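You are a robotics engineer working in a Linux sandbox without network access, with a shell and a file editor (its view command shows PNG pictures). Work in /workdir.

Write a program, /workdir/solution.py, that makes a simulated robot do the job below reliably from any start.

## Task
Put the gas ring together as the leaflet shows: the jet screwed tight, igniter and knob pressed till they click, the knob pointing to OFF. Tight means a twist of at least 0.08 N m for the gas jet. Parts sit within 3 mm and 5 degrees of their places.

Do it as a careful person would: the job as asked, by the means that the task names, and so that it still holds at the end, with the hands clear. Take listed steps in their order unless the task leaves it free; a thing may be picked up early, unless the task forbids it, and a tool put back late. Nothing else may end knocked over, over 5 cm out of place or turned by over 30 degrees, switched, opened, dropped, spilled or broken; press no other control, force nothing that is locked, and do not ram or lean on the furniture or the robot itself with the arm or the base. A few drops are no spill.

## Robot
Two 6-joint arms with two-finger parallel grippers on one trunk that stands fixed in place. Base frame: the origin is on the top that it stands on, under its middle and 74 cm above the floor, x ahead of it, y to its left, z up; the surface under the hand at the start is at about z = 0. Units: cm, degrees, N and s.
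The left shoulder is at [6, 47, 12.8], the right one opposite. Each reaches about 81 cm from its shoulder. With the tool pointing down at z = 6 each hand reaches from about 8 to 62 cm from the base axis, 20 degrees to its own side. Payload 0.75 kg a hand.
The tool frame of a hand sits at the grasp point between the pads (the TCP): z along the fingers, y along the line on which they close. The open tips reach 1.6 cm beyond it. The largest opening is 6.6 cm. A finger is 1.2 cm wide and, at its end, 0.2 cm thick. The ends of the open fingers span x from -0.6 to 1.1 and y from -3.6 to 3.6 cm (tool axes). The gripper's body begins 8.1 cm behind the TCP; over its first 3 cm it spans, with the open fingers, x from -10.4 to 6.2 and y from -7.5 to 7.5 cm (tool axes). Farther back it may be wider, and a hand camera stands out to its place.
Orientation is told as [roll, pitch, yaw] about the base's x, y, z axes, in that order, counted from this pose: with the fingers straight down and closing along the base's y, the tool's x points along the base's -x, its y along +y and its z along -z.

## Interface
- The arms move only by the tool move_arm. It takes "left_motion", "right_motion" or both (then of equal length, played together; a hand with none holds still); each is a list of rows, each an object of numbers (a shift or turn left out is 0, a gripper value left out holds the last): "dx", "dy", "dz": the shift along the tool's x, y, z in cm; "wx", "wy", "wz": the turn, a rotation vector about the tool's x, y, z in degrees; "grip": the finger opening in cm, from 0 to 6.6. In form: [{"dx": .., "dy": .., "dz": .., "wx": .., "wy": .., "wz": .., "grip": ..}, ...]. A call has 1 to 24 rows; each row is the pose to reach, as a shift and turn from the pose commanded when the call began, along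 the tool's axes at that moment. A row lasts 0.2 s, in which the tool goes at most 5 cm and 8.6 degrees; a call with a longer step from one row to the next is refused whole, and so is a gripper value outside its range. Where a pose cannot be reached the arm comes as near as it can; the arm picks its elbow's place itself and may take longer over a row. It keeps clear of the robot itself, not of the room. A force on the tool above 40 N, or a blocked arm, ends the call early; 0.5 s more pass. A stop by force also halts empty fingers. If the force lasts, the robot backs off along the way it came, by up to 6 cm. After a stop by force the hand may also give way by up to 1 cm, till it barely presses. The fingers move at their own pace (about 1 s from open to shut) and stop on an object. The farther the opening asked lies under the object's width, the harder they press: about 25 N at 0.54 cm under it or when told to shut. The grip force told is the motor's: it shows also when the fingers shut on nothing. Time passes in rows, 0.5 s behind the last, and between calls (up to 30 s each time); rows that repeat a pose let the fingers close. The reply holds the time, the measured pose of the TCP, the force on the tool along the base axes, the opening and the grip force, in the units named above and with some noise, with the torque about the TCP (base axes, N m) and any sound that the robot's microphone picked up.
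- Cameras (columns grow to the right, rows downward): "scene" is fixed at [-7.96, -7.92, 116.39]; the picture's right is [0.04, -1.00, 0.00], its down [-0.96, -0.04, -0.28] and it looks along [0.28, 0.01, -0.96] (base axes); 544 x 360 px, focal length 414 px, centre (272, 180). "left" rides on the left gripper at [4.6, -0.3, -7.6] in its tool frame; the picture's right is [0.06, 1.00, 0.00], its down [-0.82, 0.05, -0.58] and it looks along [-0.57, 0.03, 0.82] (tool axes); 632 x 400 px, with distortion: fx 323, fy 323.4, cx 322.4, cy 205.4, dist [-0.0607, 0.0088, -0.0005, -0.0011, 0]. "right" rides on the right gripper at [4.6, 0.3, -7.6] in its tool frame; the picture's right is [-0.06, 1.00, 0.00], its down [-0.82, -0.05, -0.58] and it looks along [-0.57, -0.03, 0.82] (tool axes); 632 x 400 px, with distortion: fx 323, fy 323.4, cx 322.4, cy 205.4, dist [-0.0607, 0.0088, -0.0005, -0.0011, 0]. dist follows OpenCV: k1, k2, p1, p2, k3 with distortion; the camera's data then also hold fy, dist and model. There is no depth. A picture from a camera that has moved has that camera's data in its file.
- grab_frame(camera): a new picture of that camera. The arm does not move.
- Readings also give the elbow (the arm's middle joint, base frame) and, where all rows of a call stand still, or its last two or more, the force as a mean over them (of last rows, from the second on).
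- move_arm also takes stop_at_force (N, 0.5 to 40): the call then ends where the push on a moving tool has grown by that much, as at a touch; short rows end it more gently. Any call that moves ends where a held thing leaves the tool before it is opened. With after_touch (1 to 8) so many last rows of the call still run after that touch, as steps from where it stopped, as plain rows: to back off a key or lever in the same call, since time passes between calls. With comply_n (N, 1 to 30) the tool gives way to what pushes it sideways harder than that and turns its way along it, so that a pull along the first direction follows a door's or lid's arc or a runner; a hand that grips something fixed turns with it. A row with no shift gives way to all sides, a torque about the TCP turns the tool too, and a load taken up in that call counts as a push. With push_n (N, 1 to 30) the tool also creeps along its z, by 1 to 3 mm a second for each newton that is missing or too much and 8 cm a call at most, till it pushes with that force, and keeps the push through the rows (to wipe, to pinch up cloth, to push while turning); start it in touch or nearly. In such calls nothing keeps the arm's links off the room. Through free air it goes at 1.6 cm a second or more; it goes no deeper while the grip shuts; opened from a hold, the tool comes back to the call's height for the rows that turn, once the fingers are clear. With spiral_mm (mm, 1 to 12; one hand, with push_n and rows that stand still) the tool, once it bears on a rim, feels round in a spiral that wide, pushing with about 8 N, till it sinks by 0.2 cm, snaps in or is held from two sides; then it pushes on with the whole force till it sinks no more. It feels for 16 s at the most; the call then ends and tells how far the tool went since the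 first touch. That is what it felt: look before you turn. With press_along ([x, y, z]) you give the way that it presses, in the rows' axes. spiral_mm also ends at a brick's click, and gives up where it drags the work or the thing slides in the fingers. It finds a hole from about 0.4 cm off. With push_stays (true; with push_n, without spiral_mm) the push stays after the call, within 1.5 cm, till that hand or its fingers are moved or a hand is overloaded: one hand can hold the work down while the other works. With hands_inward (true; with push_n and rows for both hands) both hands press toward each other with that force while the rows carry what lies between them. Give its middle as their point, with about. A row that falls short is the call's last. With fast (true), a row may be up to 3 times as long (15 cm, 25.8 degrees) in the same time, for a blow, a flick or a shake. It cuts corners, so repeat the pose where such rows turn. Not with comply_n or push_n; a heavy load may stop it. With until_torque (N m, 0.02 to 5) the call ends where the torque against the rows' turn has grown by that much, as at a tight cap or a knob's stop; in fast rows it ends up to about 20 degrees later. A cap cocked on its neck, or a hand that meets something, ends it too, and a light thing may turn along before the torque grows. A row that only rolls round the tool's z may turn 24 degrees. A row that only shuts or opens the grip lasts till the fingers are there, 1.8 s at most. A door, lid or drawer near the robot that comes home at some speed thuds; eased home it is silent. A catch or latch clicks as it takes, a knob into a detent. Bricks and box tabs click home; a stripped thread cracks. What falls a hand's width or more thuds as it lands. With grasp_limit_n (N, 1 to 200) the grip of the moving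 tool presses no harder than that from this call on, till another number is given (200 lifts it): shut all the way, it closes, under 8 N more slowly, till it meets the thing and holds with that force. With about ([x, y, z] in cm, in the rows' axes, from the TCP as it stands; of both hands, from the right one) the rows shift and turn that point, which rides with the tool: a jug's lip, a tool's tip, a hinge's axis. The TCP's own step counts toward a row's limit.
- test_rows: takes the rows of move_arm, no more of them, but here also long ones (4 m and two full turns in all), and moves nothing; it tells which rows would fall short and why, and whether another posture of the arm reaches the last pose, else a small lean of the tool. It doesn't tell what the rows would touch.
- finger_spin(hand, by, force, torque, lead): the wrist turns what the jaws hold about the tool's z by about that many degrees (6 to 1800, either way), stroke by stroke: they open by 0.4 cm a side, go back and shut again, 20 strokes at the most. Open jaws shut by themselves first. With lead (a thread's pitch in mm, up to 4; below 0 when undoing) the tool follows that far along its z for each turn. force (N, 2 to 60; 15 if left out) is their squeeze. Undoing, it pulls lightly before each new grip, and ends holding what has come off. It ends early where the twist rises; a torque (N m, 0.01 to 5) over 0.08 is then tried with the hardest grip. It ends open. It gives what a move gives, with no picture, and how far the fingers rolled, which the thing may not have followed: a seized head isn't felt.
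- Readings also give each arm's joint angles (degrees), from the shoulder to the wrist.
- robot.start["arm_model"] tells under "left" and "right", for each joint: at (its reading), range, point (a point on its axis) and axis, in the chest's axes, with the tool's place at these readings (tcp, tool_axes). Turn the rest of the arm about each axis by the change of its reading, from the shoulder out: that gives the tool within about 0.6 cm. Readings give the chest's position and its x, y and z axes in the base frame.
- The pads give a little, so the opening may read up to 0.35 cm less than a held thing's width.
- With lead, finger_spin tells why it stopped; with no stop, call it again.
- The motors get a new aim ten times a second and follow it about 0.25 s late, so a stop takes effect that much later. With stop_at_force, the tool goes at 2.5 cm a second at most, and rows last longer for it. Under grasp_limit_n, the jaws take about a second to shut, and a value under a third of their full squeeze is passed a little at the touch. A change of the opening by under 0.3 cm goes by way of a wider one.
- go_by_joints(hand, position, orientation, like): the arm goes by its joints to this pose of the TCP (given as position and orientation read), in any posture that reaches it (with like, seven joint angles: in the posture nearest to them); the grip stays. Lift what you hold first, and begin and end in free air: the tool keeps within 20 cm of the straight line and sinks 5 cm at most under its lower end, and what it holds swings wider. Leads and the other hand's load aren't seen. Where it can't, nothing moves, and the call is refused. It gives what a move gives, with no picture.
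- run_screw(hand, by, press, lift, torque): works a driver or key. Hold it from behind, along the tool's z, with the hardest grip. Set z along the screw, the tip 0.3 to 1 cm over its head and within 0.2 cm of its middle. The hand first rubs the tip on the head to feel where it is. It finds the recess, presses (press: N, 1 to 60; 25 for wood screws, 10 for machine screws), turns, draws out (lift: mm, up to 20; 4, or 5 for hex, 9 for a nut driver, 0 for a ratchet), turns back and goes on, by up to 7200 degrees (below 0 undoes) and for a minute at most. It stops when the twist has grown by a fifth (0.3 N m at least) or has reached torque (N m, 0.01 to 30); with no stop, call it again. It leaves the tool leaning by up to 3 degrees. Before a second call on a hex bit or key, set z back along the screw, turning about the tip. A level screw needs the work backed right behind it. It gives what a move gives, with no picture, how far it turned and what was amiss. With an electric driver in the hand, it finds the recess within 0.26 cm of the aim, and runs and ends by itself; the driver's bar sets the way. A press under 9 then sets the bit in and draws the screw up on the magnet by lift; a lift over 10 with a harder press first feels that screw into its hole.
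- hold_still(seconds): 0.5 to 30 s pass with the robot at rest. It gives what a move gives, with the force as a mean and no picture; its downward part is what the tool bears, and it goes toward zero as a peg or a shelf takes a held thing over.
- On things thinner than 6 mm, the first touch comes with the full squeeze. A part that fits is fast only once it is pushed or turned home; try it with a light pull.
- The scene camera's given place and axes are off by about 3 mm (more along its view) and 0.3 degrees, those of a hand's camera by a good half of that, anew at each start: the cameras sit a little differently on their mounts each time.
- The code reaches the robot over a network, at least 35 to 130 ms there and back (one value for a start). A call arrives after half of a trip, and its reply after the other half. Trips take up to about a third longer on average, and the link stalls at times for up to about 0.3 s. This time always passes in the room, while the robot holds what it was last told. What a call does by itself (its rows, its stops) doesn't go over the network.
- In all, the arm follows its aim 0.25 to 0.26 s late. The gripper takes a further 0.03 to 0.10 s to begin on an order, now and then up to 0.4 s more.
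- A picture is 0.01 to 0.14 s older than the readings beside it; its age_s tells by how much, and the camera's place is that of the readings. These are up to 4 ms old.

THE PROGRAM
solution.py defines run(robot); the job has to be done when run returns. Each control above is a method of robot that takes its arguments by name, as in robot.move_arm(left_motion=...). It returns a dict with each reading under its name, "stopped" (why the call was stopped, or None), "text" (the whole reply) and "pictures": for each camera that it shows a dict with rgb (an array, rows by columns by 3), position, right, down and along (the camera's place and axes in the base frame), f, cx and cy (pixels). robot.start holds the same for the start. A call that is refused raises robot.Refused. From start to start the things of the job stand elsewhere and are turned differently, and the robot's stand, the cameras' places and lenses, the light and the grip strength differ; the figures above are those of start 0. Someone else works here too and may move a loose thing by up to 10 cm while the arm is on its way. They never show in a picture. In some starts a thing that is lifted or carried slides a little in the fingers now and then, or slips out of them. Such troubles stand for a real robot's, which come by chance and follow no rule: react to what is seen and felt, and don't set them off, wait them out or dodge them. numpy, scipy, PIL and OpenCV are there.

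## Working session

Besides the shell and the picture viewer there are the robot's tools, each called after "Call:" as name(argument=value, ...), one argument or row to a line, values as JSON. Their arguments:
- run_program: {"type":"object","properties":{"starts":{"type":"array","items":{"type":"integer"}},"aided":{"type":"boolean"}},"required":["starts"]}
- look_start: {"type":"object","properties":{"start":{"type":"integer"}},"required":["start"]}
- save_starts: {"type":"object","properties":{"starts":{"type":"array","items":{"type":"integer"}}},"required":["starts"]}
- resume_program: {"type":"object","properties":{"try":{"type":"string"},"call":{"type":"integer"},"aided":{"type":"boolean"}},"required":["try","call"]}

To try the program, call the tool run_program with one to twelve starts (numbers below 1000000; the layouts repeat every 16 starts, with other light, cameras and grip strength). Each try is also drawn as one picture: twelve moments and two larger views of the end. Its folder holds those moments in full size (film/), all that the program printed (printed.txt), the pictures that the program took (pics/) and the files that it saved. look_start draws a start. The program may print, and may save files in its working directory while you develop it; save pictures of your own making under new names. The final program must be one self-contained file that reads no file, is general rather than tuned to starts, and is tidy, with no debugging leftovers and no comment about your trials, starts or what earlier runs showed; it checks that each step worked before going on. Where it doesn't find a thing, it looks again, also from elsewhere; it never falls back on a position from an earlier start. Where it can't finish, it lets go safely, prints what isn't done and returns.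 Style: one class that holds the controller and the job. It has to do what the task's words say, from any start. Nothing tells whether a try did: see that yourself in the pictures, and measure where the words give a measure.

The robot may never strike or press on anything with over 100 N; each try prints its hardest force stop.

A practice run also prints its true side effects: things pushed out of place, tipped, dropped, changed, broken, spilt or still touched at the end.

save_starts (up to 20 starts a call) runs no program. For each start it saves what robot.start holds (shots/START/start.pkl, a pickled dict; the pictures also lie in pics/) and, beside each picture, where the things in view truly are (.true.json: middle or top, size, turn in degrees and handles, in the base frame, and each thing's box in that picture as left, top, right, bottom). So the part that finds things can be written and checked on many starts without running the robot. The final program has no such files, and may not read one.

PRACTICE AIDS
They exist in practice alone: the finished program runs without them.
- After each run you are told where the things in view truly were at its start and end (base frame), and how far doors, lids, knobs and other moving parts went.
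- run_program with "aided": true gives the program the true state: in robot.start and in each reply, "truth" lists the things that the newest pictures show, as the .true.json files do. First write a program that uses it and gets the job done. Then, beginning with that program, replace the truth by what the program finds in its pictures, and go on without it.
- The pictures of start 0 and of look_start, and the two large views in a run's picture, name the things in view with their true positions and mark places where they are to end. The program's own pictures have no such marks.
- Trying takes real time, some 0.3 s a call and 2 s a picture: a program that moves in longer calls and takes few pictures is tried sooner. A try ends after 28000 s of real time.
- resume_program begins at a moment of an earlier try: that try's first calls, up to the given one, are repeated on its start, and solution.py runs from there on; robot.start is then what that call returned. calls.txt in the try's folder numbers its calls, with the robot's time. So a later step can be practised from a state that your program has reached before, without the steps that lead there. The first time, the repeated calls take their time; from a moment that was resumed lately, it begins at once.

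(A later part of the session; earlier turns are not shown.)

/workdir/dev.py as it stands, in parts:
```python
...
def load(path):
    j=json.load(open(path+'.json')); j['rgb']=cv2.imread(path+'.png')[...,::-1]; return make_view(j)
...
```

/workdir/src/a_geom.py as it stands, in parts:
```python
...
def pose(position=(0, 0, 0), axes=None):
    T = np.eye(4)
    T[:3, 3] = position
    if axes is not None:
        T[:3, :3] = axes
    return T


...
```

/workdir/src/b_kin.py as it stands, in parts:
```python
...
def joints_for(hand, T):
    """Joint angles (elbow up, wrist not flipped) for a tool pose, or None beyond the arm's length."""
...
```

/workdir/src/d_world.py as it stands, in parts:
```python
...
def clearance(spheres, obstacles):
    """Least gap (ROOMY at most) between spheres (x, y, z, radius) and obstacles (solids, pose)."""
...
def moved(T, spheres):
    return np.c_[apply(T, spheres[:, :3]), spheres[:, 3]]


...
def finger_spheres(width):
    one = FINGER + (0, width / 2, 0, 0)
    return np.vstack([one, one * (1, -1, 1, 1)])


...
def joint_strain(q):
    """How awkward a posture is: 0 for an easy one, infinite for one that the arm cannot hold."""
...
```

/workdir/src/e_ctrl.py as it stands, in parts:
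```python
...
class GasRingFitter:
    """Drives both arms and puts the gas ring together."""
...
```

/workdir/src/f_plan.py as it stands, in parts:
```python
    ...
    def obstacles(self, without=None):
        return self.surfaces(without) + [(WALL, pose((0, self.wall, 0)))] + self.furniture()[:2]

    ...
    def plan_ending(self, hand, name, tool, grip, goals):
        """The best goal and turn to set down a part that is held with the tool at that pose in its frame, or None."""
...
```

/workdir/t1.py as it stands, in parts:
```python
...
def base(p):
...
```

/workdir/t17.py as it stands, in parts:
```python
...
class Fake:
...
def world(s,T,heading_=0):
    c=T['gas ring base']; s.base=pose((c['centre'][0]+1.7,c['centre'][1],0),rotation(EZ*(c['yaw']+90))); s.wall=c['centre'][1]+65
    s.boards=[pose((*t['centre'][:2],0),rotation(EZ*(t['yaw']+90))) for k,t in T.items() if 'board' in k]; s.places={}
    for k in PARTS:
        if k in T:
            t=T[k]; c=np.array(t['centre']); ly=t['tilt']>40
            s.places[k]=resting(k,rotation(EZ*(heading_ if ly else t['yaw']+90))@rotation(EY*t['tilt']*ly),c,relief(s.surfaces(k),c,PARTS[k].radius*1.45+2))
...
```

```bash
cd /workdir; cat src/g_see.py src/g_survey.py; echo ------; cat exp.py; echo ------; cat dev.py; echo -----; cat t17.py; echo ----; cat t39.py
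```

```text
    # ------------------------------------------------------------ measuring

    def hiders(self, view, without=None):
        """What may stand between this camera and the thing named without."""
        back = inverse(view.T)
        things = [(PARTS[name].solids, back @ T) for name, T in self.places.items() if name != without]
        things += [] if without is None else [(BASE, back @ self.base)]
        things = [(solids, T) for solids, T in things if T[2, 3] > 0 and np.hypot(*T[:2, 3]) < 1.5 * T[2, 3] + 15]
        load = self.load.get(view.hand)
        if load and load.name != without:
            things.append((PARTS[load.name].solids, inverse(self.mount[view.hand]) @ load.in_tool))
        return things

    def refine(self, name, T, views, spread, reaches=(8, 5, 3, 2, 2), axes=np.eye(3), hidden=True, pivot=None):
        """Fits a part's pose to pictures. spread: how far it may be off along and about axes.
        The pose holds for the last picture; the others may be out by the calibration's error."""
        part = PARTS[name]
        middle = pose(part.middle if pivot is None else pivot)
        start, back = T @ middle, inverse(middle)

        def place(x):
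            return nudged(start, np.r_[axes @ x[:3], axes @ x[3:6]]) @ back

        def in_view(number):
            camera, slack = inverse(views[number].T), slice(6 + 3 * number, 9 + 3 * number)
            return lambda x: camera @ shifted(place(x), x[slack] if number < len(views) - 1 else 0)

        spread = np.r_[spread, np.full(3 * len(views) - 3, 0.15)]
        guess = np.concatenate([np.zeros(6), *(difference(self.slid_to_fit(name, T, view, 0.45)[1], T)[:3] for view in views[:-1])])
        sights = [(view, part.solids, in_view(n), self.hiders(view, name) if hidden else ()) for n, view in enumerate(views)]
        x, covariance, matches = fit_edges(sights, guess, lambda x: x / spread, reaches, 4.0 if part.radius > 5 else 2.5)
        return Record(T=place(x), step=x[:6], error=np.sqrt(np.diag(covariance))[:6], matches=matches, share=matches[-1].share,
                      quality=float(np.mean([match.quality for match in matches])))

    def slid_to_fit(self, name, T, view, distance):
        """The pose, up to that far from T at the same height, where the part's outline fits the picture best."""
        part, seen = PARTS[name], inverse(view.T) @ T
        radius = distance * view.lens[0, 0] / np.linalg.norm(seen[:3, 3])
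        score, found = search_shift(view, part.solids, seen, radius, max(2.0, radius / 20), self.hiders(view, name), 4.0 + part.radius / 2)
        middle = apply(T, part.middle)
        pixel = to_pixels(view, apply(found, [part.middle]))
        return score, shifted(T, on_level(view, pixel, middle[2])[0] - middle)

    def measure_load(self, hand, view):
        """Where the held part sits between the fingers. It can pitch about the line between their tips."""
        load = self.load[hand]
        tips = np.array([load.hold.pad[0], 0, 1.3])
        fits = []
        for pitch in (0, -3, 3, -7, 7, -12, 12):
            start = pose(tips) @ turned(EY, pitch) @ pose(-tips) @ load.in_tool
            fits.append(self.refine(load.name, view.tool @ start, [view], (0.2, 0.08, 0.12, 1.5, 4, 2), (12, 8, 5, 3, 2, 2),
                                    view.tool[:3, :3], False, apply(inverse(start), tips)))
            if fits[-1].share > 0.68:
                break
        fit = max(fits, key=lambda fit: fit.share)
        load.in_tool = inverse(view.tool) @ fit.T
        return fit

    def measure_base(self, view):
        """The base's pose as this picture shows it, or None."""
        camera, hiders = inverse(view.T), self.hiders(view)
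        sights = [(view, BASE, lambda x: camera @ nudged(self.base, x), hiders)]
        for name in self.fitted:
            on_base = inverse(self.base) @ self.places[name]
            sights.append((view, PARTS[name].solids, lambda x, T=on_base: camera @ nudged(self.base, x) @ T,
                           self.hiders(view, name)))
        x, covariance, matches = fit_edges(sights, np.zeros(6), lambda x: x / (0.3, 0.3, 0.15, 0.3, 0.3, 0.6), (10, 6, 4, 2, 2))
        return Record(T=nudged(self.base, x), step=x, error=np.sqrt(np.diag(covariance)), matches=matches)

    # ------------------------------------------------------------ finding the base

    def scene_view(self):
        """A picture of the fixed camera, with the arms masked."""
        view = self.grab("scene")
        for hand in HANDS:
            blank(view, view.free, arm_spheres(hand, self.joints(hand), finger_spheres(self.width(hand))))
        return view

    @staticmethod
    def base_in_scene(view):
        """The base's pose as the fixed camera shows it, or None: a white deck on a coloured table, then its edges."""
        light, yellow, red = tones(cv2.GaussianBlur(view.rgb, (0, 0), 1.0))
        table = project(view, [(x, y, 0) for x in range(5, 55, 2) for y in range(-55, 56, 2)])
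        table = table[sample(view.free, table) > 0.99]
        brightest = np.argsort(sample(light, table))[-len(table) // 16:]
        white = [np.median(sample(tone, table[brightest])) for tone in (light, yellow, red)]
        whiteness = ramp(light - white[0], -0.9, -0.4) * ramp(np.hypot(yellow - white[1], red - white[2]), 0.2, 0.08)
        whiteness = ((whiteness - 0.5) * view.free).astype(np.float32)
        deck = [(x, y, DECK) for x in np.arange(-14.5, 10, 2) for y in np.arange(-10.5, 11, 3)]
        shell = np.array(upright(BASE_OUTLINE, 0, DECK))
        guesses = []
        for x, y, yaw in itertools.product(range(20, 54, 2), range(-24, 25, 2), range(-30, 31, 10)):
            T = on_table((x, y, yaw))
            hull = cv2.convexHull(project(view, apply(T, shell)).astype(np.float32))[:, 0]
            around = hull.mean(0) + 1.22 * (np.linspace(hull, np.roll(hull, 1, 0), 6) - hull.mean(0))
            guesses.append((sample(whiteness, project(view, apply(T, deck))).mean()
                            - 0.7 * sample(whiteness, around).mean(), T))
        camera, tried = inverse(view.T), []
        for _, T in sorted(guesses, key=lambda guess: -guess[0])[:600]:
            if any(np.linalg.norm(difference(T, other) / (3, 3, 1, 1, 1, 12)) < 1 for other in tried):
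                continue
            tried.append(T)
            x, _, (match,) = fit_edges([(view, BASE, lambda x: camera @ T @ on_table(x), ())], np.zeros(3),
                                       lambda x: x / (3, 3, 8), (8, 6, 4, 3, 2), 2.5)
            if match.share > 0.62 and match.count > 70:
                return T @ on_table(x)
        return None

    def find_base(self):
        """Takes the arms aside and finds the base; if they hide it there, they move and it is looked for again."""
        for aside in (PARKED, (30, 44, 34), (46, 46, 16)):
            for hand in HANDS:
                self.park(hand, aside)
            self.base = self.base_in_scene(self.scene_view())
            if self.base is not None:
                return
        raise Trouble("the base was not found")

    def viewpoint(self, hand, target, distance, yaw, tilt, row=-0.15):
        """The tool's pose from which the camera shows target that far away, above the fingers."""
        camera = pose(axes=rotation(yaw * EZ) @ rotation(tilt * EY) @ TOOL_DOWN) @ self.mount[hand]
        return shifted(camera @ inverse(self.mount[hand]), target - apply(camera, distance * unit((0, row, 1))))

    def easy(self, hand, T, obstacles, strain=1.6):
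        q = joints_for(hand, T)
        return joint_strain(q) < strain and min(self.gap(hand, [q], self.carried(hand, WIDE), obstacles), own_room(hand, q, WIDE)) > 1.3

    def calibrate(self):
        """Finds each camera's place on its hand and the offsets of the joints, from pictures of the base."""
        both = []
        for hand in HANDS:
            views, sightings = [], []
            for yaw, tilt, distance in ((0, 10, 26), (-50, 0, 22), (-100, 15, 24), (45, 20, 22), (-25, -10, 27), (-75, 25, 28), (20, 0, 30)):
                poses = (self.viewpoint(hand, apply(self.base, (-5, aside * SIDE[hand], DECK)), distance, yaw * SIDE[hand], tilt)
                         for aside in range(0, 14, 2))
                T = next((T for T in poses if self.easy(hand, T, self.obstacles())), None)
                if T is None:
                    continue
                self.travel(hand, T, 3.5 if len(views) == 1 else WIDE)
                views.append(self.look(hand))
                if len(views) >= 4:
                    self.calibrate_mount(hand, views)
                    sightings = [found for found in (self.see_base(self.place_view(view)) for view in views) if found]
                if len(sightings) >= 4:
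                    break
            if len(sightings) < 3:
                raise Trouble("the %s camera does not make out the base" % hand)
            both += sightings
            self.park(hand)
        self.solve_offsets(both)

    # ------------------------------------------------------------ looking for parts

    def sweep(self, cells, wanted, reach=44):
        """Yields pictures that show the cells (points), the most wanted ones first, until next to none is left unseen."""
        wanted = np.array(wanted, float)
        total = wanted.sum()
        while wanted.sum() > 0.004 * total:
            options, obstacles, now = [], self.obstacles(), {hand: self.joints(hand) for hand in HANDS}
            for target in cells[self.chance.choice(len(cells), 500, p=wanted / wanted.sum())]:
                hand = HANDS[int(target[1] < self.chance.normal(0, 8))]
                T = self.viewpoint(hand, target, self.chance.uniform(0.65, 0.85) * reach, self.chance.uniform(-180, 180),
                                   self.chance.uniform(-40, 5), self.chance.uniform(-0.4, -0.1))
                q = joints_for(hand, T)
                if joint_strain(q) < 1.6 and T[0, 3] > 8 and abs(T[1, 3]) < 55:
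                    options.append(Record(hand=hand, T=T, shown=self.shown(hand, T, cells, reach),
                                          effort=100 + np.abs(q - now[hand]).max() + 30 * (hand != self.busy)))

            def worth(option):
                return wanted @ option.shown / option.effort

            options = list(itertools.islice((o for o in sorted(options, key=worth, reverse=True) if self.easy(o.hand, o.T, obstacles)), 8))
            for option in options:
                option.shown &= self.unhidden(apply(option.T, self.mount[option.hand][:3, 3]), cells)
            best = max(options, key=worth, default=None)
            if best is None or wanted @ best.shown < 0.002 * total:
                return
            wanted[best.shown] = 0
            self.travel(best.hand, best.T, WIDE)
            yield self.look(best.hand)

    def shown(self, hand, T, cells, reach):
        """Which cells the camera has well in its picture with the tool at T."""
        lens = Record(**{**vars(self.lenses[hand]), "T": T @ self.mount[hand]})
        ray = cells - lens.T[:3, 3]
        distance = np.linalg.norm(ray, axis=1)
        return (sample(lens.free, project(lens, cells)) > 0.99) & (distance < reach) & (ray[:, 2] < -0.6 * distance)

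    def unhidden(self, eye, cells):
        return first_hit(self.furniture(), eye, unit(cells - eye)) > np.linalg.norm(cells - eye, axis=1) - 0.5

    def table_mask(self, view, things):
        """Where the picture shows neither these things nor the robot."""
        height, width = view.free.shape
        rays = camera_rays(view, np.mgrid[0:height:4, 0:width:4][::-1].reshape(2, -1).T + 1.5) @ view.T[:3, :3].T
        clear = np.isinf(first_hit(things, view.T[:3, 3], rays)).reshape(-(-height // 4), -1).astype(np.float32)
        mask = view.free * cv2.resize(cv2.erode(clear, np.ones((3, 3), np.uint8)), (width, height), interpolation=cv2.INTER_NEAREST)
        for hand in HANDS:
            spheres = arm_spheres(hand, view.postures[hand], finger_spheres(WIDE)[::3])
            blank(view, mask, spheres[:9] if hand == view.hand else spheres)
        return mask

    def in_reach(self, point):
        return 2 < point[0] < 62 and point[1] < self.wall and min(np.linalg.norm(point - shoulder(hand)) for hand in HANDS) < 62

    def table_cells(self):
        """Points all over the free table that the arms can reach."""
        cells = np.array([(x, y, 0.8) for x in np.arange(4, 62, 2.5) for y in np.arange(-65, 66, 2.5)])
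        keep = np.array([self.in_reach(cell) for cell in cells])
        for solids, T in self.furniture():
            keep &= np.min([distance_to(solid, apply(inverse(T), cells)) for solid in solids], 0) > 0.5
        return cells[keep]

    def recognise(self, name, views, point, turn, distance=2.0):
        """Tries the ways in which the part can rest near point. Returns the fit that the pictures bear out best."""
        view, fits, ground = views[-1], [], relief(self.surfaces(name), point, 1.45 * PARTS[name].radius + 2)
        for tilt in RESTS[name]:
            turns = range(0, 360, 20) if tilt % 180 or name == KNOB else (turn,)
            found = [self.slid_to_fit(name, T, view, distance) for each in turns
                     for T in rests_about(name, rotation(each * EZ) @ rotation(tilt * EY), point, ground)]
            found = sorted(found, key=lambda guess: -guess[0])[:7 if name == BODY else 4]
            spread = (0.5, 0.5, 0.25, *[8 if tilt % 180 else 4] * 2, 12)
            found = [self.refine(name, T, [view], spread, (7, 5, 3, 2)) for score, T in found if score > 0.15]
            for fit in sorted(found, key=lambda fit: -fit.quality)[:2]:
                for each in marked_turns(name, fit.T, view) if name in MARKS else (0,):
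                    fits.append(self.refine(name, fit.T @ turned(EZ, each), views, spread, (5, 4, 3, 2, 2)))
                    fits[-1].quality *= 0.9 if tilt else 1.0
        return max(fits, key=lambda fit: fit.quality, default=Record(quality=0.0))

    def pick_out(self, name, views):
        """The part's likeliest pose in these pictures, apart from the things already known, or None."""
        things = self.furniture() + self.parts(name)
        spots = [spot for view in views for spot in spot_part(name, view, self.table_mask(view, things)) if self.in_reach(spot.point)]
        best, belief = None, 0.0
        for spot in sorted(spots, key=lambda spot: -spot.score)[:6]:
            if spot.score > max(belief, 0.4):
                fit = self.recognise(name, [spot.view], spot.point, spot.turn)
                self.trace.append((name, spot, fit))
                if fit.quality * spot.score > belief:
                    best, belief = fit, fit.quality * spot.score
        return best
------
import sys; sys.path.insert(0,'/workdir')
from dev import *
import copy
class X(GasRingFitter):
    def __init__(s,robot):
        s.f=open('log.txt','w'); s.views=[]; s.truth={}; s.tag=''; s.ncall=0; s.t0=time.time(); s.upd(robot.start); super().__init__(robot)
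    def log(s,*a): print(*a,file=s.f,flush=True)
    def upd(s,r):
        for t in r.get('truth') or []: s.truth[t['name']+('L' if t['name']=='blue board' and t['centre'][1]>5 else '')]=t
    def note(s,r):
        s.ncall+=1; s.upd(r); super().note(r)
        ex=[l for l in r['text'].split('\n') if not l.startswith(('left_','right_','right j','left j','chest','time','stops so','hardest'))]
        if ex: s.log('    #%d t=%.1f'%(s.ncall,r['time_s']),ex)
        return r
    def grab(s,camera):
        s.ncall+=1; r=s.robot.grab_frame(camera=camera); s.upd(r); s.inview=[t['name'] for t in r.get('truth') or []]; return make_view(r['pictures'][camera])
    def look(s,h):
        v=super().look(h); v.tag=s.tag; v.call=s.ncall; v.truth=copy.deepcopy(s.truth); v.inview=s.inview; v.qs={k:s.joints(k) for k in HANDS}; s.views.append(pack(v)); return v
    def save(s):
        for v in s.views: v['tool']=forward(v['hand'],v['angles']+s.offsets[v['hand']]); v['T']=v['tool']@s.mount[v['hand']]
        pickle.dump(dict(views=s.views,base=s.base,truth=s.truth,offsets=s.offsets,mount=s.mount),open('data.pkl','wb'))
    def true_base(s):
        c=s.truth['gas ring base']; return on_table((c['centre'][0],c['centre'][1],c['yaw']+90))@pose((1.7,0,0))
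------
import sys,json,glob,pickle,os,time
_src=''.join(open(_f).read() for _f in sorted(glob.glob('/workdir/src/[a-y]_*.py')))
open('/tmp/_all_%d.py'%os.getuid(),'w').write(_src)
exec(compile(_src,'/tmp/_all_%d.py'%os.getuid(),'exec'))
from mont import mont
np.set_printoptions(precision=2,suppress=True,linewidth=200)
def load(path):
    j=json.load(open(path+'.json')); j['rgb']=cv2.imread(path+'.png')[...,::-1]; return make_view(j)
def TT(p,o=(0,0,0)): return pose(p,tool_axes(o))
def overlay(view,items,scale=2,crop=None,gamma=.8,spacing=4,pad=.62):
    im=(255*(view.rgb[...,::-1]/255)**gamma).astype(np.uint8); alluv=[]; cols=[]
    for solids,T in items:
        C=inverse(view.T)@T
        e=visible_edges(solids,view,C,spacing)
        alluv.append(to_pixels(view,apply(C,e.points))); cols+=[(0,0,255) if a!=b else (0,255,0) for a,b in zip(e.behind,e.ahead)]
    uv=np.vstack(alluv) if alluv else np.zeros((0,2)); size=(int(im.shape[1]*scale),int(im.shape[0]*scale)); M=np.array([[scale,0,(scale-1)/2],[0,scale,(scale-1)/2]],float)
    if crop:
        size=(crop,crop)
        c,w=((uv.min(0)+uv.max(0))/2,max((uv.max(0)-uv.min(0)).max()*pad,16)) if len(uv) else (np.array(im.shape[1::-1])/2,300)
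        k=crop/2/w; M=np.array([[k,0,crop/2-c[0]*k],[0,k,crop/2-c[1]*k]])
    im=cv2.warpAffine(im,M,size,flags=cv2.INTER_CUBIC)
    for p,c in zip(uv@M[:,:2].T+M[:,2],cols): cv2.circle(im,tuple((p*16).astype(int)),14,c,-1,cv2.LINE_AA,4)
    return im
def pack(v):
    d=dict(vars(v)); d['rgb']=cv2.imencode('.png',v.rgb.astype(np.uint8))[1]; d['free']=cv2.imencode('.png',(v.free*255).astype(np.uint8))[1]; d['slopes']={}; return d
def unpack(d):
    d=dict(d); d['rgb']=cv2.imdecode(d['rgb'],1).astype(np.float32); d['free']=cv2.imdecode(d['free'],0).astype(np.float32)/255; d['slopes']={}; return Record(**d)
-----
from dev import *
class Fake:
    def __init__(s,st): s.start=pickle.load(open(f'/workdir/shots/{st}/start.pkl','rb'))
def world(s,T,heading_=0):
    c=T['gas ring base']; s.base=pose((c['centre'][0]+1.7,c['centre'][1],0),rotation(EZ*(c['yaw']+90))); s.wall=c['centre'][1]+65
    s.boards=[pose((*t['centre'][:2],0),rotation(EZ*(t['yaw']+90))) for k,t in T.items() if 'board' in k]; s.places={}
    for k in PARTS:
        if k in T:
            t=T[k]; c=np.array(t['centre']); ly=t['tilt']>40
            s.places[k]=resting(k,rotation(EZ*(heading_ if ly else t['yaw']+90))@rotation(EY*t['tilt']*ly),c,relief(s.surfaces(k),c,PARTS[k].radius*1.45+2))
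if __name__=='__main__':
  ALL=pickle.load(open('layouts.pkl','rb'))
  for st in map(int,sys.argv[1:]):
    s=GasRingFitter(Fake(st)); world(s,ALL[st]); out=[]; t=time.time()
    for k,p in PARTS.items():
        seat=s.base@pose(p.seat)
        if k in s.places:
            b=s.plan_move(k,s.places[k],[seat]); tl=tilt_of(s.places[k])
            out.append(f"{k[-4:]}"+(f"(T{tl:.0f}/{ALL[st][k]['tilt']})" if max(tl,ALL[st][k]['tilt'])>1 else '')+':'+(f"{b.hand[0]}{b.tilt} c{b.cost:.1f}" if b else 'NONE'))
        s.places[k]=seat
    print(st,' | '.join(out),round(time.time()-t))
----
from t17 import *
ALL=pickle.load(open('layouts.pkl','rb'))
cases=[(0,KNOB),(1,KNOB),(10,KNOB),(0,JET),(3,JET),(3,IGNITER),(15,IGNITER),(7,BODY)]
for st,k in cases[int(sys.argv[1])::2]:
    out=[]; t=time.time()
    for hd in range(0,360,45):
        s=GasRingFitter(Fake(st)); world(s,ALL[st],hd)
        if k==KNOB: s.places[k]=s.places[k]@turned(EZ,hd/2)
        for o in PARTS:
            if o==k: break
            s.places[o]=s.base@pose(PARTS[o].seat)
        seat=s.base@pose(PARTS[k].seat); b=s.plan_move(k,s.places[k],[seat],limit=8.5); kind=''
        if not b: b=s.plan_detour(k,s.places[k],seat); kind=b and 'D(%.0f,%.0f,%.0f)T%.0f '%(*b.goal[:3,3],tilt_of(b.goal))
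        out.append(f"{kind}{b.hand[0]}{b.tilt} h{PARTS[k].holds.index(b.hold) if 0 else [id(x) for x in PARTS[k].holds].index(id(b.hold))} c{b.cost:.1f}" if b else 'NONE')
    print(st,k,' | '.join(out),round((time.time()-t)/8,1))
```

```bash
cd /workdir; cat exp2.py; python -c "
import pickle
A=pickle.load(open('layouts.pkl','rb'))
for s in sorted(A):
    print(s, ' | '.join('%s (%.0f,%.0f,%.1f) t%d'%(k[-6:],*t['centre'],t['tilt']) for k,t in A[s].items() if k in ('gas jet','igniter','burner body','control knob','gas ring base','flame crown','burner cover','drip bowl','pan support')))
"
```

```text
import sys; sys.path.insert(0,'/workdir')
from exp import *
class Y(X):
    def setup(s):
        super().setup(); s.places={}; s.load=dict.fromkeys(HANDS); s.fitted=[]; s.boards=[]; s.bt={}; s.upd(s.robot.start)
    def upd(s,r):
        for t in r.get('truth') or []: s.truth[t['name']+('L' if t['name']=='blue board' and t['centre'][1]>5 else '')]=t
    KEEP='offsets mount command command_known pushed base base_sightings base_from_scene places load fitted boards wall leaflet ncall truth'.split()
    def check(s,label,**extra):
        pickle.dump(({k:getattr(s,k) for k in s.KEEP},extra),open(f'state_{s.ncall}.pkl','wb')); s.log('CHECKPOINT',s.ncall,label)
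    def restore(s,path):
        d,extra=pickle.load(open('/workdir/runs/'+path,'rb')); vars(s).update(d); s.upd(s.robot.start); return Record(**extra)
    def tpose(s,k):
        t=s.truth[k]; return pose(t['centre'],rotation(EZ*(t['yaw']+90)))@pose((0,0,-PARTS[k].height/2))
    def begin(s):
        s.quick_calib(); del s.park
        s.wall=s.base[1,3]+66.5; s.leaflet=pose(s.base[:3,3]+[24.5,0,0])
        s.boards=[pose((*t['centre'][:2],0),rotation(EZ*(t['yaw']+90))) for k,t in s.truth.items() if 'board' in k]
        s.places={k:s.tpose(k) for k in PARTS if k in s.truth}
    def shot(s,view,items,label):
        cv2.imwrite(f'o{s.ncall:03d}_{label}.jpg',overlay(view,items,scale=1.5)[::-1,::-1])
    def rel(s,k):
        t=s.truth[k]; c=s.truth['gas ring base']; B=pose((c['centre'][0]+1.7,c['centre'][1],0),rotation(EZ*(c['yaw']+90)))
        return f"{k} {apply(inverse(B),t['centre'])} yaw {t['yaw']-c['yaw']} tilt {t['tilt']} {t['foot_top_z']}"
    def pick(s,name,goals,limit=35,hands=HANDS):
        part=PARTS[name]
        for _ in range(4):
            s.places[name]=s.tpose(name); t0=dict(s.truth[name])
            plan=s.plan_move(name,s.places[name],goals,limit,hands); h=plan.hand; g=plan.grasp
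            T=s.places[name]@g.tool; s.log('PICK',name,h,'yaw',g.yaw,'tilt',g.tilt,'cost',plan.cost)
            if s.tool(OTHER[h])[1,3]*SIDE[OTHER[h]]<25: s.park(OTHER[h])
            s.travel(h,shifted(T,HOVER*EZ),g.hold.opening); s.play(h,[s.command[h]]); v=s.look(h)
            if np.linalg.norm(np.subtract(t0['centre'],s.truth[name]['centre']))<.5: break
        sc,P=s.slid_to_fit(name,s.places[name],v,1.0)
        fit=s.refine(name,P,[v],(.3,.3,.1,.3,.3,5) if t0['tilt']<2 else (.3,.3,.3,10,10,5)); s.log(' seen',sc,difference(fit.T,s.places[name]),fit.error,round(fit.share,2)); s.shot(v,[(part.solids,fit.T)],'hover')
        P=s.places[name]=fit.T; T=P@g.tool
        up=s.way_up(T); s.glide(h,shifted(T,1.9*up)); s.steer(h,shifted(T,1.7*up),(0,0,1),.08,.4); s.glide(h,T,spacing=.5); s.show(h,T,'down'); s.steer(h,T,(0,0,1),.08,.12,3); s.show(h,T,'down')
        s.set_grip(h,0); s.state(h,' shut %s'%difference(T,s.tool(h)))
        s.load[h]=Record(name=name,in_tool=inverse(s.tool(h))@P,hold=g.hold); del s.places[name]
        s.glide(h,shifted(T,3*EZ)); s.state(h,' lifted %s'%difference(shifted(T,3*EZ),s.tool(h))); v=s.look(h); fit=s.measure_load(h,v); s.log(' inhand',fit.step,fit.error,round(fit.share,2),s.truth[name]['tilt']); s.shot(v,[(part.solids,fit.T)],'held')
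        return h
    def creep(s,h,step):
        q=s.motor_angles(h); ok=super().creep(h,step)
        if s.verbose: s.log('      creep',step,'got',s.motor_angles(h)-q)
        return ok
    verbose=False
    def bring(s,h,off=(0,0,0)):
        load=s.load[h]; name=load.name; part=PARTS[name]; seat=s.base@pose(part.seat)
        end=s.plan_ending(h,name,inverse(load.in_tool),load.hold,[seat]); on_base=inverse(s.base)@end.pose
        goal=end.pose@inverse(load.in_tool); s.travel(h,shifted(goal,(part.entry+3.5)*EZ)); s.glide(h,shifted(goal,(part.entry+2)*EZ))
        for i in range(2):
            v=s.look(h); fit=s.measure_load(h,v); b=s.measure_base(v)
            s.log(' load',fit.step,*['%.2f/%d'%(m.share,m.count) for m in fit.matches+b.matches],'base',b.step,'\n  off',difference(fit.T,b.T@on_base),s.rel(name)); s.shot(v,[(part.solids,fit.T),(BASE,b.T)],'bring')
            goal=shifted(b.T@on_base@inverse(load.in_tool),off); pt=load.in_tool[:3,3]; n=s.ncall
            if i==0: s.glide(h,shifted(goal,(part.entry+.9)*EZ)); s.show(h,goal,'glided')
            ok=s.steer(h,shifted(goal,(part.entry+(.6,.25)[i])*EZ),pt,(.06,.03)[i],(.25,.15)[i]); s.show(h,goal,f'steered {ok} {s.ncall-n}')
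        return goal,on_base
    def show(s,h,goal,msg):
        L=s.load[h].in_tool if s.load[h] else np.eye(4); s.state(h,f' {msg} {difference(s.tool(h)@L,goal@L)}')
    def release(s,h,on_base,extra=1.2):
        load=s.load[h]; s.set_grip(h,min(load.hold.width+extra,6.6)); s.load[h]=None; s.places[load.name]=s.base@on_base; s.fitted.append(load.name)
        s.glide(h,shifted(s.tool(h),3.5*EZ)); v=s.look(h); fit=s.refine(load.name,s.places[load.name],[v],(.3,.3,.3,3,3,5)); s.shot(v,[(PARTS[load.name].solids,fit.T)],'done')
        s.log(' RESULT',s.rel(load.name),'seen',fit.step,round(fit.share,2))
0 g base (35,-6,3.8) t0 | p bowl (45,-43,1.9) t0 | r body (18,-25,1.7) t0 |  crown (22,-44,1.7) t0 |  cover (25,-55,0.9) t5 | upport (41,33,2.9) t3 | as jet (23,40,0.8) t89 | l knob (15,33,1.2) t0 | gniter (17,-2,1.7) t0
1 g base (30,-6,3.8) t0 | p bowl (39,-44,1.9) t0 | r body (13,-24,2.7) t0 |  crown (30,-57,0.7) t0 |  cover (10,-13,0.7) t0 | upport (36,24,3.4) t0 | as jet (16,16,0.9) t0 | l knob (18,41,1.8) t22 | gniter (14,24,1.7) t0
2 g base (35,4,3.8) t0 | p bowl (49,-36,1.9) t0 | r body (29,-32,2.7) t0 |  crown (19,-21,1.3) t13 |  cover (22,-41,0.7) t0 | upport (34,39,3.4) t0 | as jet (16,24,0.9) t0 | gniter (31,19,1.7) t0 | l knob (17,13,1.2) t0
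3 g base (35,-2,3.8) t0 | p bowl (36,-46,1.9) t0 | r body (20,-32,2.7) t0 |  crown (14,-11,0.7) t0 |  cover (22,-46,1.7) t0 | upport (37,29,3.4) t0 | gniter (45,14,0.5) t90 | l knob (21,15,1.2) t0 | as jet (29,46,0.9) t143
4 g base (35,-6,3.8) t0 | p bowl (49,-40,1.9) t0 | r body (15,-12,1.7) t0 |  crown (18,-24,1.2) t11 |  cover (16,-35,0.7) t0 | upport (44,30,2.9) t3 | as jet (17,20,0.9) t0 | l knob (39,15,2.2) t0 | gniter (16,12,1.7) t0
5 g base (34,5,3.8) t0 | p bowl (35,-46,1.6) t7 | r body (50,-28,2.7) t0 |  crown (21,-32,1.3) t13 |  cover (20,-24,1.7) t0 | upport (34,34,3.4) t0 | as jet (34,54,0.9) t0 | l knob (46,46,2.2) t0
6 g base (34,-6,3.8) t0 | p bowl (48,-42,1.9) t0 | r body (32,-30,2.7) t0 |  crown (20,-42,1.5) t17 |  cover (19,-34,1.7) t0 | upport (40,29,3.4) t0 | as jet (16,4,0.9) t0 | gniter (34,11,1.7) t0 | l knob (14,28,1.2) t0
7 g base (30,4,3.8) t0 | p bowl (34,-21,1.9) t0 | r body (24,-42,2.2) t57 |  crown (37,-36,1.7) t0 |  cover (10,-9,0.7) t0 | upport (32,28,3.4) t0 | as jet (13,33,0.9) t0 | l knob (25,49,1.9) t23 | gniter (21,44,2.7) t0
8 g base (28,-6,3.8) t0 | p bowl (39,-47,1.9) t0 | r body (21,-49,2.7) t0 |  crown (24,-31,1.7) t0 |  cover (14,-25,1.4) t19 | upport (37,30,2.9) t3 | as jet (33,10,0.9) t0 | l knob (11,14,1.2) t0 | gniter (20,35,2.7) t0
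9 g base (35,-6,3.8) t0 | p bowl (45,-46,1.9) t0 | r body (25,-27,2.7) t0 |  crown (10,-15,0.7) t0 |  cover (20,-41,0.9) t5 | upport (44,26,3.4) t0 | l knob (26,35,2.2) t0 | as jet (20,17,1.9) t0 | gniter (22,39,1.7) t0
10 g base (35,4,3.8) t0 | p bowl (32,-19,1.9) t0 | r body (13,-26,1.7) t0 |  crown (18,-15,1.2) t12 |  cover (24,-41,1.7) t0 | upport (39,31,3.4) t0 | as jet (20,27,1.9) t0 | l knob (21,44,2.2) t0
11 g base (34,-6,3.8) t0 | p bowl (38,-30,1.9) t0 | r body (31,-53,1.7) t0 |  crown (20,-32,1.6) t19 |  cover (22,-52,0.9) t5 | upport (40,26,3.4) t0 | l knob (25,36,2.2) t0 | gniter (29,44,1.7) t0 | as jet (18,38,0.9) t0
12 g base (35,-1,3.8) t0 | p bowl (40,-23,1.9) t0 | r body (18,-29,1.7) t0 |  crown (14,-14,0.7) t0 |  cover (18,-38,0.7) t0 | upport (36,28,3.4) t0 | as jet (18,14,0.9) t0 | l knob (25,48,1.2) t0
13 g base (35,9,3.8) t0 | p bowl (45,-25,1.9) t0 | r body (16,-22,1.7) t0 |  crown (31,-33,1.7) t0 |  cover (21,-7,0.7) t0 | upport (41,40,3.4) t0 | as jet (16,35,0.9) t0 | gniter (38,26,1.7) t0 | l knob (22,39,2.2) t0
14 g base (35,-6,3.8) t0 | p bowl (48,-41,1.9) t0 | r body (30,-29,2.7) t0 |  crown (19,-36,1.6) t19 |  cover (32,-47,1.7) t0 | upport (42,28,2.9) t3 | as jet (40,12,1.9) t0 | l knob (18,38,1.2) t0 | gniter (17,1,1.7) t0
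15 g base (34,8,3.8) t0 | p bowl (52,-28,1.9) t0 | r body (18,-17,1.7) t0 |  crown (30,-11,1.7) t0 |  cover (25,-36,1.7) t0 | upport (38,36,3.4) t0 | as jet (22,29,1.9) t0 | gniter (23,54,0.5) t90 | l knob (16,27,1.2) t0
```

View /workdir/start0/pics/000_scene.png

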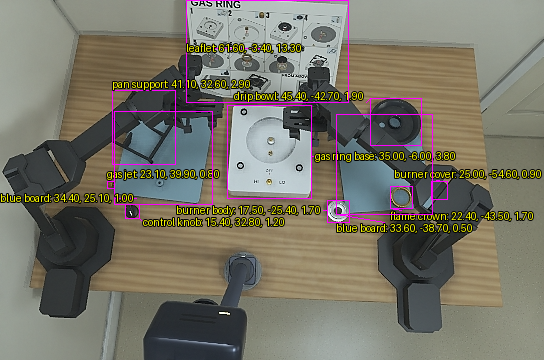

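```bash
cd /workdir; cat > t45.py <<'E'
from t17 import *
ALL=pickle.load(open('layouts.pkl','rb'))
st,k=int(sys.argv[1]),IGNITER
for hd in range(0,360,45):
    s=GasRingFitter(Fake(st)); world(s,ALL[st],hd)
    for o in PARTS:
        if o==k: break
        s.places[o]=s.base@pose(PARTS[o].seat)
    start=s.places[k]; obstacles=s.obstacles(k); seat=s.base@pose(PARTS[k].seat)
    print(hd,start[:3,3],start[:3,2])
    for n,grip in enumerate(PARTS[k].holds):
        tools=start@grip.tools; out=[]
        for i in np.flatnonzero((tools[:,2,2]<-.45)&(np.abs(tools[:,2,1])<.1)):
            T=tools[i]; yaw,tilt=grip.angles[i]
            if abs(tilt) not in (30,45,60,70): continue
            for hand in HANDS:
                q=joints_for(hand,T); js=joint_strain(q)
                if js==np.inf: continue
                fing=clearance(moved(T,finger_spheres(grip.opening)),obstacles)
                body=s.gap(hand,[q],np.zeros((0,4)),obstacles)
                e=s.plan_ending(hand,k,grip.tools[i],grip,[seat])
                out.append('%s%d js%.1f f%.2f b%.1f e%s'%(hand[0],tilt,js,fing,body,'%.1f'%e.cost if e else '-'))
        print('   ',n,' | '.join(out))
E
python t45.py 3; python t45.py 15
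```

```text
0 [43.72 13.6   0.5 ] [1. 0. 0.]
    0 l-70 js0.3 f-0.40 b-7.3 e- | l70 js0.3 f-0.19 b-1.3 e-
    1 l-70 js0.3 f-0.05 b-7.2 e- | l70 js0.3 f0.05 b-1.2 e-
45 [44.21 12.41  0.5 ] [0.71 0.71 0.  ]
    0 l-70 js0.1 f-0.19 b-3.8 e- | l-60 js0.1 f-0.23 b-2.7 e- | l-45 js0.2 f-1.06 b-4.7 e0.3 | l-30 js0.3 f-1.98 b-6.4 e0.1 | l30 js0.4 f-1.61 b-6.0 e0.2 | l45 js0.3 f-0.65 b-4.2 e0.8 | l60 js0.2 f-0.23 b-2.2 e- | l70 js0.2 f-0.19 b-0.8 e-
    1 l-70 js0.1 f0.16 b-3.7 e- | l-60 js0.1 f0.09 b-2.7 e- | l-45 js0.2 f-1.08 b-4.7 e0.3 | l-30 js0.3 f-2.06 b-6.5 e0.0 | l30 js0.4 f-1.69 b-6.1 e0.2 | l45 js0.3 f-0.66 b-4.2 e0.5 | l60 js0.2 f0.09 b-2.2 e2.2 | l70 js0.2 f0.16 b-0.7 e-
90 [45.4  11.92  0.5 ] [0. 1. 0.]
    0 l-70 js0.2 f-0.19 b0.7 e- | l-60 js0.2 f-0.23 b-1.8 e- | l-45 js0.4 f-0.66 b-3.0 e0.3 | l-30 js0.6 f-0.86 b-4.6 e0.1 | l30 js0.7 f-0.35 b-2.1 e0.2 | l45 js0.4 f-0.89 b-1.9 e0.8 | l60 js0.2 f-0.23 b0.6 e- | l70 js0.1 f-0.19 b1.3 e-
    1 l-70 js0.2 f0.16 b1.0 e- | l-60 js0.2 f0.09 b-1.5 e- | l-45 js0.4 f-0.50 b-3.0 e0.3 | l-30 js0.6 f-0.68 b-4.4 e0.0 | l30 js0.7 f-0.16 b-1.9 e0.2 | l45 js0.4 f-0.63 b-1.7 e0.5 | l60 js0.2 f0.09 b0.9 e2.2 | l70 js0.1 f0.16 b1.5 e-
135 [46.59 12.41  0.5 ] [-0.71  0.71  0.  ]
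    0 l-60 js1.0 f-0.26 b-1.8 e- | l60 js0.5 f-0.23 b-0.3 e- | l70 js0.0 f-0.19 b0.6 e-
    1 l-60 js1.0 f0.06 b-1.5 e- | l60 js0.5 f0.09 b-0.4 e2.2 | l70 js0.0 f0.16 b0.8 e-
180 [47.08 13.6   0.5 ] [-1.  0.  0.]
    0 l-70 js0.2 f-0.85 b0.2 e- | l-60 js0.2 f-0.88 b-1.2 e- | l-45 js0.5 f-0.91 b-2.0 e0.3 | l-30 js0.8 f-0.92 b-4.6 e0.1 | l30 js0.9 f-0.91 b-2.9 e0.2 | l45 js0.5 f-0.89 b-1.5 e0.8 | l60 js0.2 f-0.86 b0.5 e- | l70 js0.1 f-0.83 b1.1 e-
    1 l-70 js0.2 f-0.81 b0.5 e- | l-60 js0.2 f-0.88 b-1.2 e- | l-45 js0.5 f-0.91 b-1.7 e0.3 | l-30 js0.8 f-0.93 b-4.4 e0.0 | l30 js0.9 f-0.92 b-3.1 e0.2 | l45 js0.5 f-0.90 b-1.2 e0.5 | l60 js0.2 f-0.86 b0.8 e2.2 | l70 js0.1 f-0.61 b1.1 e-
225 [46.59 14.79  0.5 ] [-0.71 -0.71  0.  ]
    0 l-70 js0.1 f-1.36 b-0.0 e- | l-60 js0.1 f-1.87 b-2.1 e- | l-45 js0.2 f-2.66 b-4.9 e0.3 | r-45 js0.4 f-2.66 b-4.9 e0.3 | l-30 js0.3 f-2.20 b-4.7 e0.1 | r-30 js1.7 f-2.20 b-4.7 e0.1 | l30 js0.4 f-2.69 b-2.9 e0.2 | r30 js1.6 f-2.69 b-2.9 e0.2 | l45 js0.3 f-2.24 b-3.0 e0.8 | r45 js0.2 f-2.24 b-3.0 e0.9 | l60 js0.2 f-1.42 b-1.9 e- | l70 js0.1 f-1.04 b-0.4 e-
    1 l-70 js0.1 f-1.01 b0.3 e- | l-60 js0.1 f-1.65 b-1.9 e- | l-45 js0.2 f-2.40 b-4.7 e0.3 | r-45 js0.4 f-2.40 b-4.7 e0.3 | l-30 js0.3 f-2.36 b-4.5 e0.0 | r-30 js1.7 f-2.36 b-4.5 e0.1 | l30 js0.4 f-2.87 b-3.1 e0.2 | r30 js1.6 f-2.87 b-3.1 e0.2 | l45 js0.3 f-1.98 b-2.7 e0.5 | r45 js0.1 f-1.98 b-2.7 e0.5 | l60 js0.2 f-1.50 b-1.6 e2.2 | l70 js0.1 f-1.04 b-0.1 e-
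270 [45.4  15.28  0.5 ] [-0. -1.  0.]
    0 l-70 js0.1 f-1.16 b-0.0 e- | l-60 js2.1 f-1.30 b-2.5 e- | r-30 js0.7 f-2.17 b-4.6 e0.1 | r30 js0.7 f-2.69 b-2.9 e0.2 | l60 js1.4 f-1.41 b-1.9 e- | l70 js0.2 f-0.95 b-0.9 e-
    1 l-70 js0.1 f-0.84 b0.3 e- | l-60 js2.4 f-1.43 b-2.2 e- | r-45 js2.5 f-2.40 b-4.7 e0.3 | r-30 js0.6 f-2.36 b-4.5 e0.1 | r30 js0.6 f-2.87 b-3.1 e0.2 | l60 js1.5 f-1.50 b-1.6 e2.2 | l70 js0.2 f-0.86 b-0.5 e-
315 [44.21 14.79  0.5 ] [ 0.71 -0.71  0.  ]
    0 
    1 
0 [21.22 54.4   0.5 ] [1. 0. 0.]
    0 l-70 js0.0 f-0.19 b1.5 e- | l-60 js0.0 f-0.23 b1.5 e- | l-45 js0.0 f-0.26 b-0.3 e0.3 | l-30 js0.0 f-0.63 b-4.6 e0.1 | l60 js0.9 f-0.23 b1.5 e- | l70 js0.5 f-0.19 b1.5 e-
    1 l-70 js0.0 f0.16 b1.5 e- | l-60 js0.0 f0.09 b1.5 e- | l-45 js0.0 f-0.06 b-0.1 e0.3 | l-30 js0.0 f-0.52 b-4.4 e0.1 | l60 js0.9 f0.09 b1.5 e2.3 | l70 js0.5 f0.16 b1.5 e-
45 [21.71 53.21  0.5 ] [0.71 0.71 0.  ]
    0 l-70 js0.0 f-0.19 b1.5 e- | l-60 js0.0 f-0.23 b1.5 e- | l-45 js0.0 f-0.26 b-0.3 e0.3 | l-30 js0.0 f-0.23 b-4.6 e0.1 | l60 js1.1 f-0.23 b1.5 e- | l70 js0.7 f-0.19 b1.5 e-
    1 l-70 js0.0 f0.16 b1.5 e- | l-60 js0.0 f0.09 b1.5 e- | l-45 js0.0 f0.00 b-0.1 e0.3 | l-30 js0.0 f-0.05 b-4.4 e0.1 | l60 js1.0 f0.09 b1.5 e2.3 | l70 js0.7 f0.16 b1.5 e-
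90 [22.9  52.72  0.5 ] [0. 1. 0.]
    0 l-70 js0.0 f-0.19 b1.5 e- | l-60 js0.0 f-0.23 b0.1 e- | l-45 js0.1 f-0.26 b-1.2 e0.3 | l-30 js0.1 f-0.23 b-4.6 e0.1 | l30 js0.4 f-0.23 b-3.5 e0.1 | l45 js0.3 f-0.26 b-0.2 e0.8 | l60 js0.3 f-0.23 b1.5 e- | l70 js0.2 f-0.19 b1.5 e-
    1 l-70 js0.0 f0.16 b1.4 e- | l-60 js0.0 f0.09 b-0.0 e- | l-45 js0.1 f0.00 b-1.4 e0.3 | l-30 js0.1 f-0.05 b-4.4 e0.1 | l30 js0.4 f-0.05 b-3.8 e0.1 | l45 js0.3 f0.00 b-0.4 e0.5 | l60 js0.3 f0.09 b1.5 e2.3 | l70 js0.2 f0.16 b1.5 e-
135 [24.09 53.21  0.5 ] [-0.71  0.71  0.  ]
    0 l-70 js0.1 f-0.19 b-0.3 e- | l-60 js0.1 f-0.23 b-1.0 e- | l-45 js0.2 f-0.26 b-1.6 e0.3 | l-30 js0.2 f-0.23 b-4.6 e0.1 | l30 js0.7 f-0.23 b-1.6 e0.1 | l45 js0.4 f-0.26 b-1.7 e0.8 | l60 js0.3 f-0.23 b-0.8 e- | l70 js0.2 f-0.19 b-0.1 e-
    1 l-70 js0.1 f0.16 b-0.1 e- | l-60 js0.1 f0.09 b-0.8 e- | l-45 js0.2 f0.00 b-1.6 e0.3 | l-30 js0.2 f-0.05 b-4.4 e0.1 | l30 js0.7 f-0.05 b-1.4 e0.1 | l45 js0.4 f0.00 b-1.6 e0.5 | l60 js0.3 f0.09 b-0.6 e2.3 | l70 js0.2 f0.16 b0.1 e-
180 [24.58 54.4   0.5 ] [-1.  0.  0.]
    0 l-70 js0.4 f-0.19 b-4.5 e- | l-60 js0.7 f-0.27 b-6.4 e- | l60 js0.6 f-0.23 b-2.4 e- | l70 js0.2 f-0.19 b-1.3 e-
    1 l-70 js0.3 f0.01 b-4.3 e- | l-60 js0.6 f-0.35 b-6.3 e- | l60 js0.5 f0.02 b-2.5 e2.3 | l70 js0.2 f0.02 b-1.1 e-
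225 [24.09 55.59  0.5 ] [-0.71 -0.71  0.  ]
    0 l-70 js0.4 f-0.19 b-4.9 e- | l-60 js0.8 f-0.38 b-6.9 e- | l60 js0.7 f-0.28 b-2.7 e- | l70 js0.3 f-0.19 b-1.5 e-
    1 l-70 js0.3 f-0.07 b-4.7 e- | l-60 js0.7 f-0.28 b-6.7 e- | l60 js0.6 f-0.01 b-2.7 e2.3 | l70 js0.2 f0.01 b-1.3 e-
270 [22.9  56.08  0.5 ] [-0. -1.  0.]
    0 l-70 js0.1 f-0.19 b-0.5 e- | l-60 js0.2 f-0.23 b-1.2 e- | l-45 js0.2 f-0.32 b-2.1 e0.3 | l-30 js0.2 f-0.65 b-4.6 e0.1 | l30 js0.8 f-0.28 b-2.1 e0.1 | l45 js0.4 f-0.26 b-2.1 e0.8 | l60 js0.3 f-0.23 b-1.0 e- | l70 js0.2 f-0.19 b-0.2 e-
    1 l-70 js0.1 f0.16 b-0.2 e- | l-60 js0.2 f-0.04 b-1.0 e- | l-45 js0.2 f-0.12 b-2.0 e0.3 | l-30 js0.2 f-0.57 b-4.4 e0.1 | l30 js0.7 f-0.37 b-1.9 e0.1 | l45 js0.4 f0.00 b-2.0 e0.5 | l60 js0.3 f0.09 b-0.8 e2.3 | l70 js0.2 f0.16 b-0.0 e-
315 [21.71 55.59  0.5 ] [ 0.71 -0.71  0.  ]
    0 l-70 js0.0 f-0.19 b1.5 e- | l-60 js0.1 f-0.38 b0.2 e- | l-45 js0.1 f-0.41 b-2.4 e0.3 | l-30 js0.1 f-0.65 b-4.6 e0.1 | l30 js0.4 f-0.55 b-2.1 e0.1 | l45 js0.3 f-0.55 b-0.8 e0.8 | l60 js0.3 f-0.28 b0.6 e- | l70 js0.2 f-0.19 b1.5 e-
    1 l-70 js0.0 f-0.20 b1.5 e- | l-60 js0.1 f-0.20 b0.5 e- | l-45 js0.1 f-0.43 b-2.4 e0.3 | l-30 js0.1 f-0.57 b-4.4 e0.1 | l30 js0.4 f-0.46 b-1.9 e0.1 | l45 js0.3 f-0.29 b-0.9 e0.5 | l60 js0.3 f-0.15 b0.9 e2.3 | l70 js0.2 f-0.14 b1.5 e-
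```

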